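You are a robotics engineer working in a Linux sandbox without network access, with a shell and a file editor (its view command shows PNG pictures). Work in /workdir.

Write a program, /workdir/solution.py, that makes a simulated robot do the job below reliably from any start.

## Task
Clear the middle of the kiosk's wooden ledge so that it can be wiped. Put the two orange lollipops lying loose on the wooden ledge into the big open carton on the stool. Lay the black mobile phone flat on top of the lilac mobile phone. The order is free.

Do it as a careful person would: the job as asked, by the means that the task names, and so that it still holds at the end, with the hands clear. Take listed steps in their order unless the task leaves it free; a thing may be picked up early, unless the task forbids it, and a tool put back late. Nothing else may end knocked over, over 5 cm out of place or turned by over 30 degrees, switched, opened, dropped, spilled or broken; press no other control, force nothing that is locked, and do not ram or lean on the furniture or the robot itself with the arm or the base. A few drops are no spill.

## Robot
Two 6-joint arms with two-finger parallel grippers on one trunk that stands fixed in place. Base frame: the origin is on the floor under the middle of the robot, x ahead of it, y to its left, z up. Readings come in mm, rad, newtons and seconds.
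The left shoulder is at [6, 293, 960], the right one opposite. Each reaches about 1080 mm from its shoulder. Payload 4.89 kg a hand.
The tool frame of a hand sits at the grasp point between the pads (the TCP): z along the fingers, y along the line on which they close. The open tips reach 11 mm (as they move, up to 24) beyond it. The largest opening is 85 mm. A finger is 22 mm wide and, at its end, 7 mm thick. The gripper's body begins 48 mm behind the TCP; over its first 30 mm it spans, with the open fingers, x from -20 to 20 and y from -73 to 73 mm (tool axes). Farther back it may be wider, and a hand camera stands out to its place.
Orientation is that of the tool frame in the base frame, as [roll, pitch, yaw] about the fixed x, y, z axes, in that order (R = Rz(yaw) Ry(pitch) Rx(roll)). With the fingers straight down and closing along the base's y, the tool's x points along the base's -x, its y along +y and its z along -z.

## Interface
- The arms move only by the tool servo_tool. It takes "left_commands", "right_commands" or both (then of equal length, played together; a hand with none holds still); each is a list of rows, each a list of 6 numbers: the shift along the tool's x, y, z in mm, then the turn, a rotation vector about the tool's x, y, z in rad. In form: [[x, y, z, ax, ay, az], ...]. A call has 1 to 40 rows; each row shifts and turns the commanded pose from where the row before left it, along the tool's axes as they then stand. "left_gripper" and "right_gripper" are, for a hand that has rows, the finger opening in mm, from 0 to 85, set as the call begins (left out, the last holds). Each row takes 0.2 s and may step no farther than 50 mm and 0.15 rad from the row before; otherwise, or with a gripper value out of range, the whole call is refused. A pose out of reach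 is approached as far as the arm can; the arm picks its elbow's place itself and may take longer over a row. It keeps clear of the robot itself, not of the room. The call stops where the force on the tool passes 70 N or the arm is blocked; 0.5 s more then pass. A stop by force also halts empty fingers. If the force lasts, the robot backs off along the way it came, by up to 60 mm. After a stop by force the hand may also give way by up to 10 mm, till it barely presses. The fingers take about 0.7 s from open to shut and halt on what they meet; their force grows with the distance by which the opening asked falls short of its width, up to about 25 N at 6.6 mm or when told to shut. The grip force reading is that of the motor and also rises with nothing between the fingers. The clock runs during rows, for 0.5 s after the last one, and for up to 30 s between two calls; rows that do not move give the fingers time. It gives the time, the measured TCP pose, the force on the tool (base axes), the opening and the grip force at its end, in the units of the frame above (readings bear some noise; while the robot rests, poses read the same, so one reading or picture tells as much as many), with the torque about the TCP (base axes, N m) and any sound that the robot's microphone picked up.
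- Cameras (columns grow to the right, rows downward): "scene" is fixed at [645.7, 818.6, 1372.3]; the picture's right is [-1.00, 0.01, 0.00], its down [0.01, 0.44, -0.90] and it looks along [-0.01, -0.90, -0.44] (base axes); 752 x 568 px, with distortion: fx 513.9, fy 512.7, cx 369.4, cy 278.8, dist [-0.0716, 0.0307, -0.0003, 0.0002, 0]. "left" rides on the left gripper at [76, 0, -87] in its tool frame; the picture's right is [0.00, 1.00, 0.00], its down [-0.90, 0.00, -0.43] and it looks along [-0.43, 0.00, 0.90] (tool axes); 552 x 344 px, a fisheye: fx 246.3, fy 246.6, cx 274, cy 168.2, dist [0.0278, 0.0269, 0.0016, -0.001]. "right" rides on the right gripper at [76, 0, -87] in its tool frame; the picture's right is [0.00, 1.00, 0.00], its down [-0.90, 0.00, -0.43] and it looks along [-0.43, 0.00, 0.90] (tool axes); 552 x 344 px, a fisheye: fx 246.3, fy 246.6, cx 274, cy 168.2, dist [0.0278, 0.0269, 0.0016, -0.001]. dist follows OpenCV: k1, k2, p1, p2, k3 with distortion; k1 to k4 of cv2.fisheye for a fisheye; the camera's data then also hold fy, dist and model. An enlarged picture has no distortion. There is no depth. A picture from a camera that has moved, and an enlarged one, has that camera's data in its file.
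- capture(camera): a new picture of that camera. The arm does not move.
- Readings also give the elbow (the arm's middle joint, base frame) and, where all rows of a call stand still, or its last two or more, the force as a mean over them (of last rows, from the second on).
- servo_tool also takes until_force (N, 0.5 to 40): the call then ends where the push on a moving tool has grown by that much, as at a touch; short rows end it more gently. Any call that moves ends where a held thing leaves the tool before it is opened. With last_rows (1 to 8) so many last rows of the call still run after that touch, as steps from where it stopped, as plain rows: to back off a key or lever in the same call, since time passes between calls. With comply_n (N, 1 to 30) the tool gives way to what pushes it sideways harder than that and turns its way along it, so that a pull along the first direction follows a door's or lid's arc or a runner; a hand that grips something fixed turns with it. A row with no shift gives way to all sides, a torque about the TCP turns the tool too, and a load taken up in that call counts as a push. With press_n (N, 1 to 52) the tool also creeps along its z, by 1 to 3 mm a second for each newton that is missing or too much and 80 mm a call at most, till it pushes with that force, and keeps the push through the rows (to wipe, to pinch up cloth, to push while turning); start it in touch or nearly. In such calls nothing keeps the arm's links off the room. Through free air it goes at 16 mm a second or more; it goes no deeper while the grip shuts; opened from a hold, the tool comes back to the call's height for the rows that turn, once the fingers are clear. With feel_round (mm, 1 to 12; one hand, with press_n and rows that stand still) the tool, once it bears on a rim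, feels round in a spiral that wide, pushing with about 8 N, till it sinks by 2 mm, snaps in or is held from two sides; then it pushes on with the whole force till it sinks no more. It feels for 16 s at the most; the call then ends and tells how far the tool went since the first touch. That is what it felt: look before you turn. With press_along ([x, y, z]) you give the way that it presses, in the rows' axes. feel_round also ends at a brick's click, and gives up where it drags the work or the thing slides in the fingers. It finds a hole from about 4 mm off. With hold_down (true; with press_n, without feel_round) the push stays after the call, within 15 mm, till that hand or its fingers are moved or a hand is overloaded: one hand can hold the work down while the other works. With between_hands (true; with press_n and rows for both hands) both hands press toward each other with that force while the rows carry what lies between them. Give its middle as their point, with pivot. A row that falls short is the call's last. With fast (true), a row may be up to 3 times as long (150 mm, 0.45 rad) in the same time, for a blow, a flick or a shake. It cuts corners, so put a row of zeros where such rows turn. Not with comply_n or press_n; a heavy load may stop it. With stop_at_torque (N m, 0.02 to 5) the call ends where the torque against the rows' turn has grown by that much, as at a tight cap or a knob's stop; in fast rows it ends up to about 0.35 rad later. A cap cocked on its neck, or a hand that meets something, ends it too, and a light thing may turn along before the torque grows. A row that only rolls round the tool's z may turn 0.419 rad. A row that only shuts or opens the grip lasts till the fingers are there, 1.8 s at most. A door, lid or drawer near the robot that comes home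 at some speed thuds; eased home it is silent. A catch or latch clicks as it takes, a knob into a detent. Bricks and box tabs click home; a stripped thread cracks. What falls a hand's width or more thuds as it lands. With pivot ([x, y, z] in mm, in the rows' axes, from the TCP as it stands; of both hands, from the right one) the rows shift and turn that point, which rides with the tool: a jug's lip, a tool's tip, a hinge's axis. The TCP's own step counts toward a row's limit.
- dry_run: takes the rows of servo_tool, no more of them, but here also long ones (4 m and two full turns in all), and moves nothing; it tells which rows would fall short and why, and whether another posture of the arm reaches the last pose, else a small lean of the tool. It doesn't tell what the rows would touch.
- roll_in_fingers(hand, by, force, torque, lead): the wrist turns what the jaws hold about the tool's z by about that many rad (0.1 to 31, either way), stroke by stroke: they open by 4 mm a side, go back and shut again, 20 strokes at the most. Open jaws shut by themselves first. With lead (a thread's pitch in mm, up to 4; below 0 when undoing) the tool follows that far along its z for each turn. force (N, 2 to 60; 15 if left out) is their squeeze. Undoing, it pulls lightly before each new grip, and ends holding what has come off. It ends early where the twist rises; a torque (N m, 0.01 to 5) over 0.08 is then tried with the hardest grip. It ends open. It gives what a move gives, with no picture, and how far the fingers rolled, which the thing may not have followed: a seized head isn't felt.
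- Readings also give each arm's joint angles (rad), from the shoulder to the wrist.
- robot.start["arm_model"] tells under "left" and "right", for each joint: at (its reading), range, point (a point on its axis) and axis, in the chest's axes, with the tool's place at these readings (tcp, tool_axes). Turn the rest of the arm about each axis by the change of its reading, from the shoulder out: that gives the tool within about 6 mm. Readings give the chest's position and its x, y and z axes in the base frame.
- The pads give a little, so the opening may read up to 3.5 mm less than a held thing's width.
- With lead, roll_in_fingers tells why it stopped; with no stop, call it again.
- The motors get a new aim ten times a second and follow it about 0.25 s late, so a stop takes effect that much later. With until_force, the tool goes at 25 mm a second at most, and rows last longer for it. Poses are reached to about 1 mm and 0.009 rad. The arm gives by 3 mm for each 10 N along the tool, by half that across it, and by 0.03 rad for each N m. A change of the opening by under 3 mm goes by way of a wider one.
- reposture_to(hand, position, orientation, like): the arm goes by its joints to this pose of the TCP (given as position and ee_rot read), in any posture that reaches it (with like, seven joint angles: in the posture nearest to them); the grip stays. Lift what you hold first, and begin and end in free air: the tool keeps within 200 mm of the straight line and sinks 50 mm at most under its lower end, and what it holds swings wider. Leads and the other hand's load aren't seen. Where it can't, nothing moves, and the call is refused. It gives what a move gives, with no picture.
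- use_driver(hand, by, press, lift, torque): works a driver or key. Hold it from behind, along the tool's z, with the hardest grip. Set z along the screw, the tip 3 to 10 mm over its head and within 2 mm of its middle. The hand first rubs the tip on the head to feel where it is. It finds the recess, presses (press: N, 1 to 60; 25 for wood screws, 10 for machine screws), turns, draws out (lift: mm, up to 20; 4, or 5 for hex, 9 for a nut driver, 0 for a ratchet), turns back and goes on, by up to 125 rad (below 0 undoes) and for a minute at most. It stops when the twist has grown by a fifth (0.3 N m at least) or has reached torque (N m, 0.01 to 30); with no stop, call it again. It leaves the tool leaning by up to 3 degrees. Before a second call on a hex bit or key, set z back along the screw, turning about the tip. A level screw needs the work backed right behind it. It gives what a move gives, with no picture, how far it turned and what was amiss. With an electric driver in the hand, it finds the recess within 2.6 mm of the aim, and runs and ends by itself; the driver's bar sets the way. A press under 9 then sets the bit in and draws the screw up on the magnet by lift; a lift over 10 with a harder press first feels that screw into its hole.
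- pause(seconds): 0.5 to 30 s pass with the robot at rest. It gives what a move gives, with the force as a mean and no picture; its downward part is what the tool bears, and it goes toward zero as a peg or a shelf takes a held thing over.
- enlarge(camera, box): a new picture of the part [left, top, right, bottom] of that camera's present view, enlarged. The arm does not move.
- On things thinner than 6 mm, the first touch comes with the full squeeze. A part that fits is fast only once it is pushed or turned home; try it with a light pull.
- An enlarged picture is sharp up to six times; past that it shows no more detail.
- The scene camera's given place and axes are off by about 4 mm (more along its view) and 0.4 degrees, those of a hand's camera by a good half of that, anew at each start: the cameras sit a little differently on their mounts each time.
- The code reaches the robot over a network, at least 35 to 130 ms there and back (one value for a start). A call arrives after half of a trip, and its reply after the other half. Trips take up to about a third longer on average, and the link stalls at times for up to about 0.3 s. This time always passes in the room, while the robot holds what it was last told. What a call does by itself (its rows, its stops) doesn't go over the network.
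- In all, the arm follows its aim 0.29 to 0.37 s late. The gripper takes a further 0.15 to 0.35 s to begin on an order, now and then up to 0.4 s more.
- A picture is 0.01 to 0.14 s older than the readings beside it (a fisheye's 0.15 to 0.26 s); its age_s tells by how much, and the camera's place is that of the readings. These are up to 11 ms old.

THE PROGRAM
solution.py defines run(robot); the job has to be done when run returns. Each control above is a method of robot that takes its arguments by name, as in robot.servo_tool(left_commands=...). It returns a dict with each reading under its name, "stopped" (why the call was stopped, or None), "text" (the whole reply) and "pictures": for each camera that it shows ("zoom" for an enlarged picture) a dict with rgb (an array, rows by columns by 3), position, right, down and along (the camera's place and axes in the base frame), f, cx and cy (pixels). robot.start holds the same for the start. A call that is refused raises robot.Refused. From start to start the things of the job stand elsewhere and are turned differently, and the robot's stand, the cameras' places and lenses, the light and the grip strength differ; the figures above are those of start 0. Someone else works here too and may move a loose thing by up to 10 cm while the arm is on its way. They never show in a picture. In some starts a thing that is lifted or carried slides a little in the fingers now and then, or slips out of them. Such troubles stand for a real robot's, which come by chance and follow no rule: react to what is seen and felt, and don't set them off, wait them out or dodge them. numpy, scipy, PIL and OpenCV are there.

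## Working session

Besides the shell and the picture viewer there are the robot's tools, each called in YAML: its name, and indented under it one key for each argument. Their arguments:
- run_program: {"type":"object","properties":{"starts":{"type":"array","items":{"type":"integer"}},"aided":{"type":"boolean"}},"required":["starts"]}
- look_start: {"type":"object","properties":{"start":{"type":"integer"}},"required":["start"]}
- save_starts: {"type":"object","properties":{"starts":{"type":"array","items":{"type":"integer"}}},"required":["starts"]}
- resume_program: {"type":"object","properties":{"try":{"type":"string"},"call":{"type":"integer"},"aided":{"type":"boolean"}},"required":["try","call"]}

Start 0 reads:
clock: 0.0
left_position: [357.9, 149.2, 1293.1]
left_ee_rot: [3.141, 0.0, -3.141]
left_contact_force: [-0.9, -1.3, -0.4]
left_torque: [0.01, -0.01, -0.01]
left_grip_width: 85.5
left_gripper_force: 0.0
left_joint angles: [0.4, -0.187, 0.0, 1.344, 1.157, 1.571, 0.4]
left_elbow: [-17.4, 443.7, 1378.4]
right_position: [358.2, -148.9, 1306.0]
right_ee_rot: [3.138, 0.0, -3.141]
right_contact_force: [-0.5, 0.0, 1.0]
right_torque: [0.0, 0.0, 0.01]
right_grip_width: 85.0
right_gripper_force: 0.0
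right_joint angles: [0.396, -0.175, 0.0, 1.299, 1.124, 1.567, 0.396]
right_elbow: [-13.5, -443.9, 1379.0]
chest position: [-0.0, 0.0, 960.1]
chest axes: [[1.0, 0.0, 0.0], [0.0, 1.0, 0.0], [0.0, 0.0, 1.0]]
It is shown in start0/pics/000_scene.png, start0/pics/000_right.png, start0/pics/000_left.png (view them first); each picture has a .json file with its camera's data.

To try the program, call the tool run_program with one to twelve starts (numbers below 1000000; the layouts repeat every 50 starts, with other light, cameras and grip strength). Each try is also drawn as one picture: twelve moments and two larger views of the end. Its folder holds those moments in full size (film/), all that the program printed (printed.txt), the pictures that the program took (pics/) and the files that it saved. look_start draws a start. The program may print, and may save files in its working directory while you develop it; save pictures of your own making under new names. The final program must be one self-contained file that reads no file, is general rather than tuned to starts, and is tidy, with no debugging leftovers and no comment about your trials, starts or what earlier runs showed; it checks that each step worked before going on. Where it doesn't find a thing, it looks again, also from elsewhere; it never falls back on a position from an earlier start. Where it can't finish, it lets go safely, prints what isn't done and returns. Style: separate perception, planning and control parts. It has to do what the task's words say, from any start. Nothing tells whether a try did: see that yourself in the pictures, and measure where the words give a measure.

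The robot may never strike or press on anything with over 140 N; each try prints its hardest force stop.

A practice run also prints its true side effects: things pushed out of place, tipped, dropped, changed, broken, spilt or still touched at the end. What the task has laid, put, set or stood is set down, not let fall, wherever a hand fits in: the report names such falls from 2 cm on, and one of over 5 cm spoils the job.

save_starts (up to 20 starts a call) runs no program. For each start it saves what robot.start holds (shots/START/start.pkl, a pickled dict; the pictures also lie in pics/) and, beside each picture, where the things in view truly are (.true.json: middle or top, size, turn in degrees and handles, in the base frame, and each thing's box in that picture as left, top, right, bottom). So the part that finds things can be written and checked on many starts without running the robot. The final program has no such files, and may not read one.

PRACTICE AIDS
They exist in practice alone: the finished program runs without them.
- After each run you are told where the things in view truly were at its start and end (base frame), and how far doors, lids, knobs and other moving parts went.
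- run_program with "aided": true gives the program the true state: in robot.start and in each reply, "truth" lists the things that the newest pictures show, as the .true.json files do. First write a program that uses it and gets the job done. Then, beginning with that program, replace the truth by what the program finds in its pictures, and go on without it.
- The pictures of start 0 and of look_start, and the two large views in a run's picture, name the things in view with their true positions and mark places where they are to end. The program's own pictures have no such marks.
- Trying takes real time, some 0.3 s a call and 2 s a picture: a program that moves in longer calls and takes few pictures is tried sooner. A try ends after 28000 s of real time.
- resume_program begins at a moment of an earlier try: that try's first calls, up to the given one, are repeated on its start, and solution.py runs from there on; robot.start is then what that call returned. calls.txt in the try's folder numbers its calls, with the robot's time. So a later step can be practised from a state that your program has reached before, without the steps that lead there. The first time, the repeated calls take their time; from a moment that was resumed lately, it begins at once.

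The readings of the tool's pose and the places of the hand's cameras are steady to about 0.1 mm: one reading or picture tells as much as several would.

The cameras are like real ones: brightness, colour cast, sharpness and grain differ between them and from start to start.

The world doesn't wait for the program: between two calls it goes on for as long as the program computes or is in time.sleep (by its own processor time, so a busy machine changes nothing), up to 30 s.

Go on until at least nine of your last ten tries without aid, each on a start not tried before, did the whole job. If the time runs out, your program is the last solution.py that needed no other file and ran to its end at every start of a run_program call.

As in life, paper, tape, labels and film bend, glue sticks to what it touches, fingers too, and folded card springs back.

```bash
cd /workdir; ls -laR . | head -50; for f in start0/pics/*.json; do echo $f; cat $f; echo; done; nproc; free -g; python3 -c "import cv2, numpy, scipy; print(cv2.__version__, numpy.__version__, scipy.__version__)"
```

```text
.:
total 16
drwxr-xr-x  4 agent agent 4096 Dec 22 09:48 .
drwxr-xr-x 22 root  root  4096 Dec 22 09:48 ..
drwxr-xr-x  2 agent agent 4096 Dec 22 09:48 pics
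drwxr-xr-x  3 agent agent 4096 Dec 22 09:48 start0

./pics:
total 8
drwxr-xr-x 2 agent agent 4096 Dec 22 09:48 .
drwxr-xr-x 4 agent agent 4096 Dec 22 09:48 ..

./start0:
total 12
drwxr-xr-x 3 agent agent 4096 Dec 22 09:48 .
drwxr-xr-x 4 agent agent 4096 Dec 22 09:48 ..
drwxr-xr-x 2 agent agent 4096 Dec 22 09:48 pics

./start0/pics:
total 1080
drwxr-xr-x 2 agent agent   4096 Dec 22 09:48 .
drwxr-xr-x 3 agent agent   4096 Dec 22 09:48 ..
-rw-r--r-- 1 agent agent    268 Jan  1  1970 000_left.json
-rw-r--r-- 1 agent agent 253682 Jan  1  1970 000_left.png
-rw-r--r-- 1 agent agent    269 Jan  1  1970 000_right.json
-rw-r--r-- 1 agent agent 269215 Jan  1  1970 000_right.png
-rw-r--r-- 1 agent agent    272 Jan  1  1970 000_scene.json
-rw-r--r-- 1 agent agent 560754 Jan  1  1970 000_scene.png
start0/pics/000_left.json
{"position": [282.2, 148.9, 1380.3], "right": [0.001, 1.0, 0.0001], "down": [0.9022, -0.0009, 0.4313], "along": [0.4313, -0.0003, -0.9022], "f": 246.3, "cx": 274.0, "cy": 168.2, "fy": 246.6, "dist": [0.0278, 0.0269, 0.0016, -0.001], "model": "fisheye", "age_s": 0.223}
start0/pics/000_right.json
{"position": [282.3, -149.2, 1393.5], "right": [0.0019, 1.0, 0.0023], "down": [0.9025, -0.0026, 0.4306], "along": [0.4306, 0.0013, -0.9026], "f": 246.3, "cx": 274.0, "cy": 168.2, "fy": 246.6, "dist": [0.0278, 0.0269, 0.0016, -0.001], "model": "fisheye", "age_s": 0.246}
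start0/pics/000_scene.json
{"position": [645.7, 818.6, 1372.3], "right": [-0.9999, 0.0148, 0.0], "down": [0.0065, 0.44, -0.898], "along": [-0.0133, -0.8979, -0.4401], "f": 513.9, "cx": 369.4, "cy": 278.8, "fy": 512.7, "dist": [-0.0716, 0.0307, -0.0003, 0.0002, 0], "model": "radial", "age_s": 0.026}
2
               total        used        free      shared  buff/cache   available
Mem:               3           0           3           0           0           3
Swap:              0           0           0
4.12.0 2.3.5 1.16.1
```

View /workdir/start0/pics/000_scene.png

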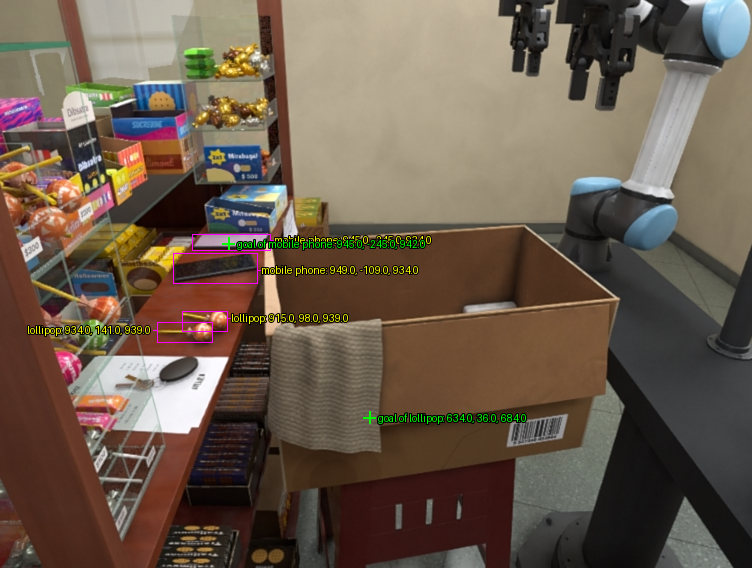

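View /workdir/start0/pics/000_right.png

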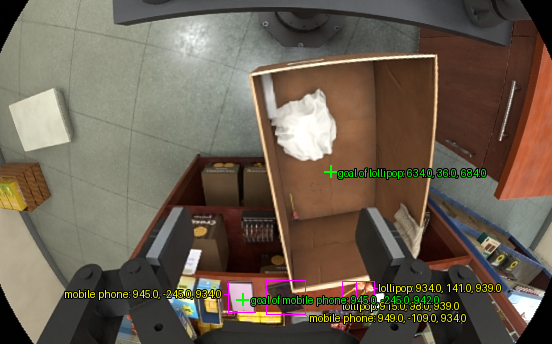

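View /workdir/start0/pics/000_left.png

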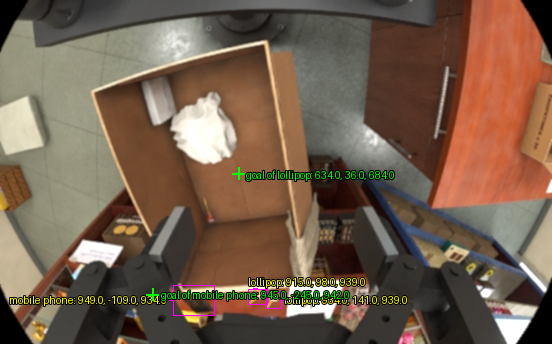

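save_starts:
  starts: [0,1,2,3,4,5,6,7,8,9,10,11,12,13,14,15,16,17,18,19]

```text
shots/0: start.pkl, pics/000_scene.true.json, pics/000_right.true.json, pics/000_left.true.json
shots/1: start.pkl, pics/000_scene.true.json, pics/000_right.true.json, pics/000_left.true.json
shots/2: start.pkl, pics/000_scene.true.json, pics/000_right.true.json, pics/000_left.true.json
shots/3: start.pkl, pics/000_scene.true.json, pics/000_right.true.json, pics/000_left.true.json
shots/4: start.pkl, pics/000_scene.true.json, pics/000_right.true.json, pics/000_left.true.json
shots/5: start.pkl, pics/000_scene.true.json, pics/000_right.true.json, pics/000_left.true.json
shots/6: start.pkl, pics/000_scene.true.json, pics/000_right.true.json, pics/000_left.true.json
shots/7: start.pkl, pics/000_scene.true.json, pics/000_right.true.json, pics/000_left.true.json
shots/8: start.pkl, pics/000_scene.true.json, pics/000_right.true.json, pics/000_left.true.json
shots/9: start.pkl, pics/000_scene.true.json, pics/000_right.true.json, pics/000_left.true.json
shots/10: start.pkl, pics/000_scene.true.json, pics/000_right.true.json, pics/000_left.true.json
shots/11: start.pkl, pics/000_scene.true.json, pics/000_right.true.json, pics/000_left.true.json
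shots/12: start.pkl, pics/000_scene.true.json, pics/000_right.true.json, pics/000_left.true.json
shots/13: start.pkl, pics/000_scene.true.json, pics/000_right.true.json, pics/000_left.true.json
shots/14: start.pkl, pics/000_scene.true.json, pics/000_right.true.json, pics/000_left.true.json
shots/15: start.pkl, pics/000_scene.true.json, pics/000_right.true.json, pics/000_left.true.json
shots/16: start.pkl, pics/000_scene.true.json, pics/000_right.true.json, pics/000_left.true.json
shots/17: start.pkl, pics/000_scene.true.json, pics/000_right.true.json, pics/000_left.true.json
shots/18: start.pkl, pics/000_scene.true.json, pics/000_right.true.json, pics/000_left.true.json
shots/19: start.pkl, pics/000_scene.true.json, pics/000_right.true.json, pics/000_left.true.json
```

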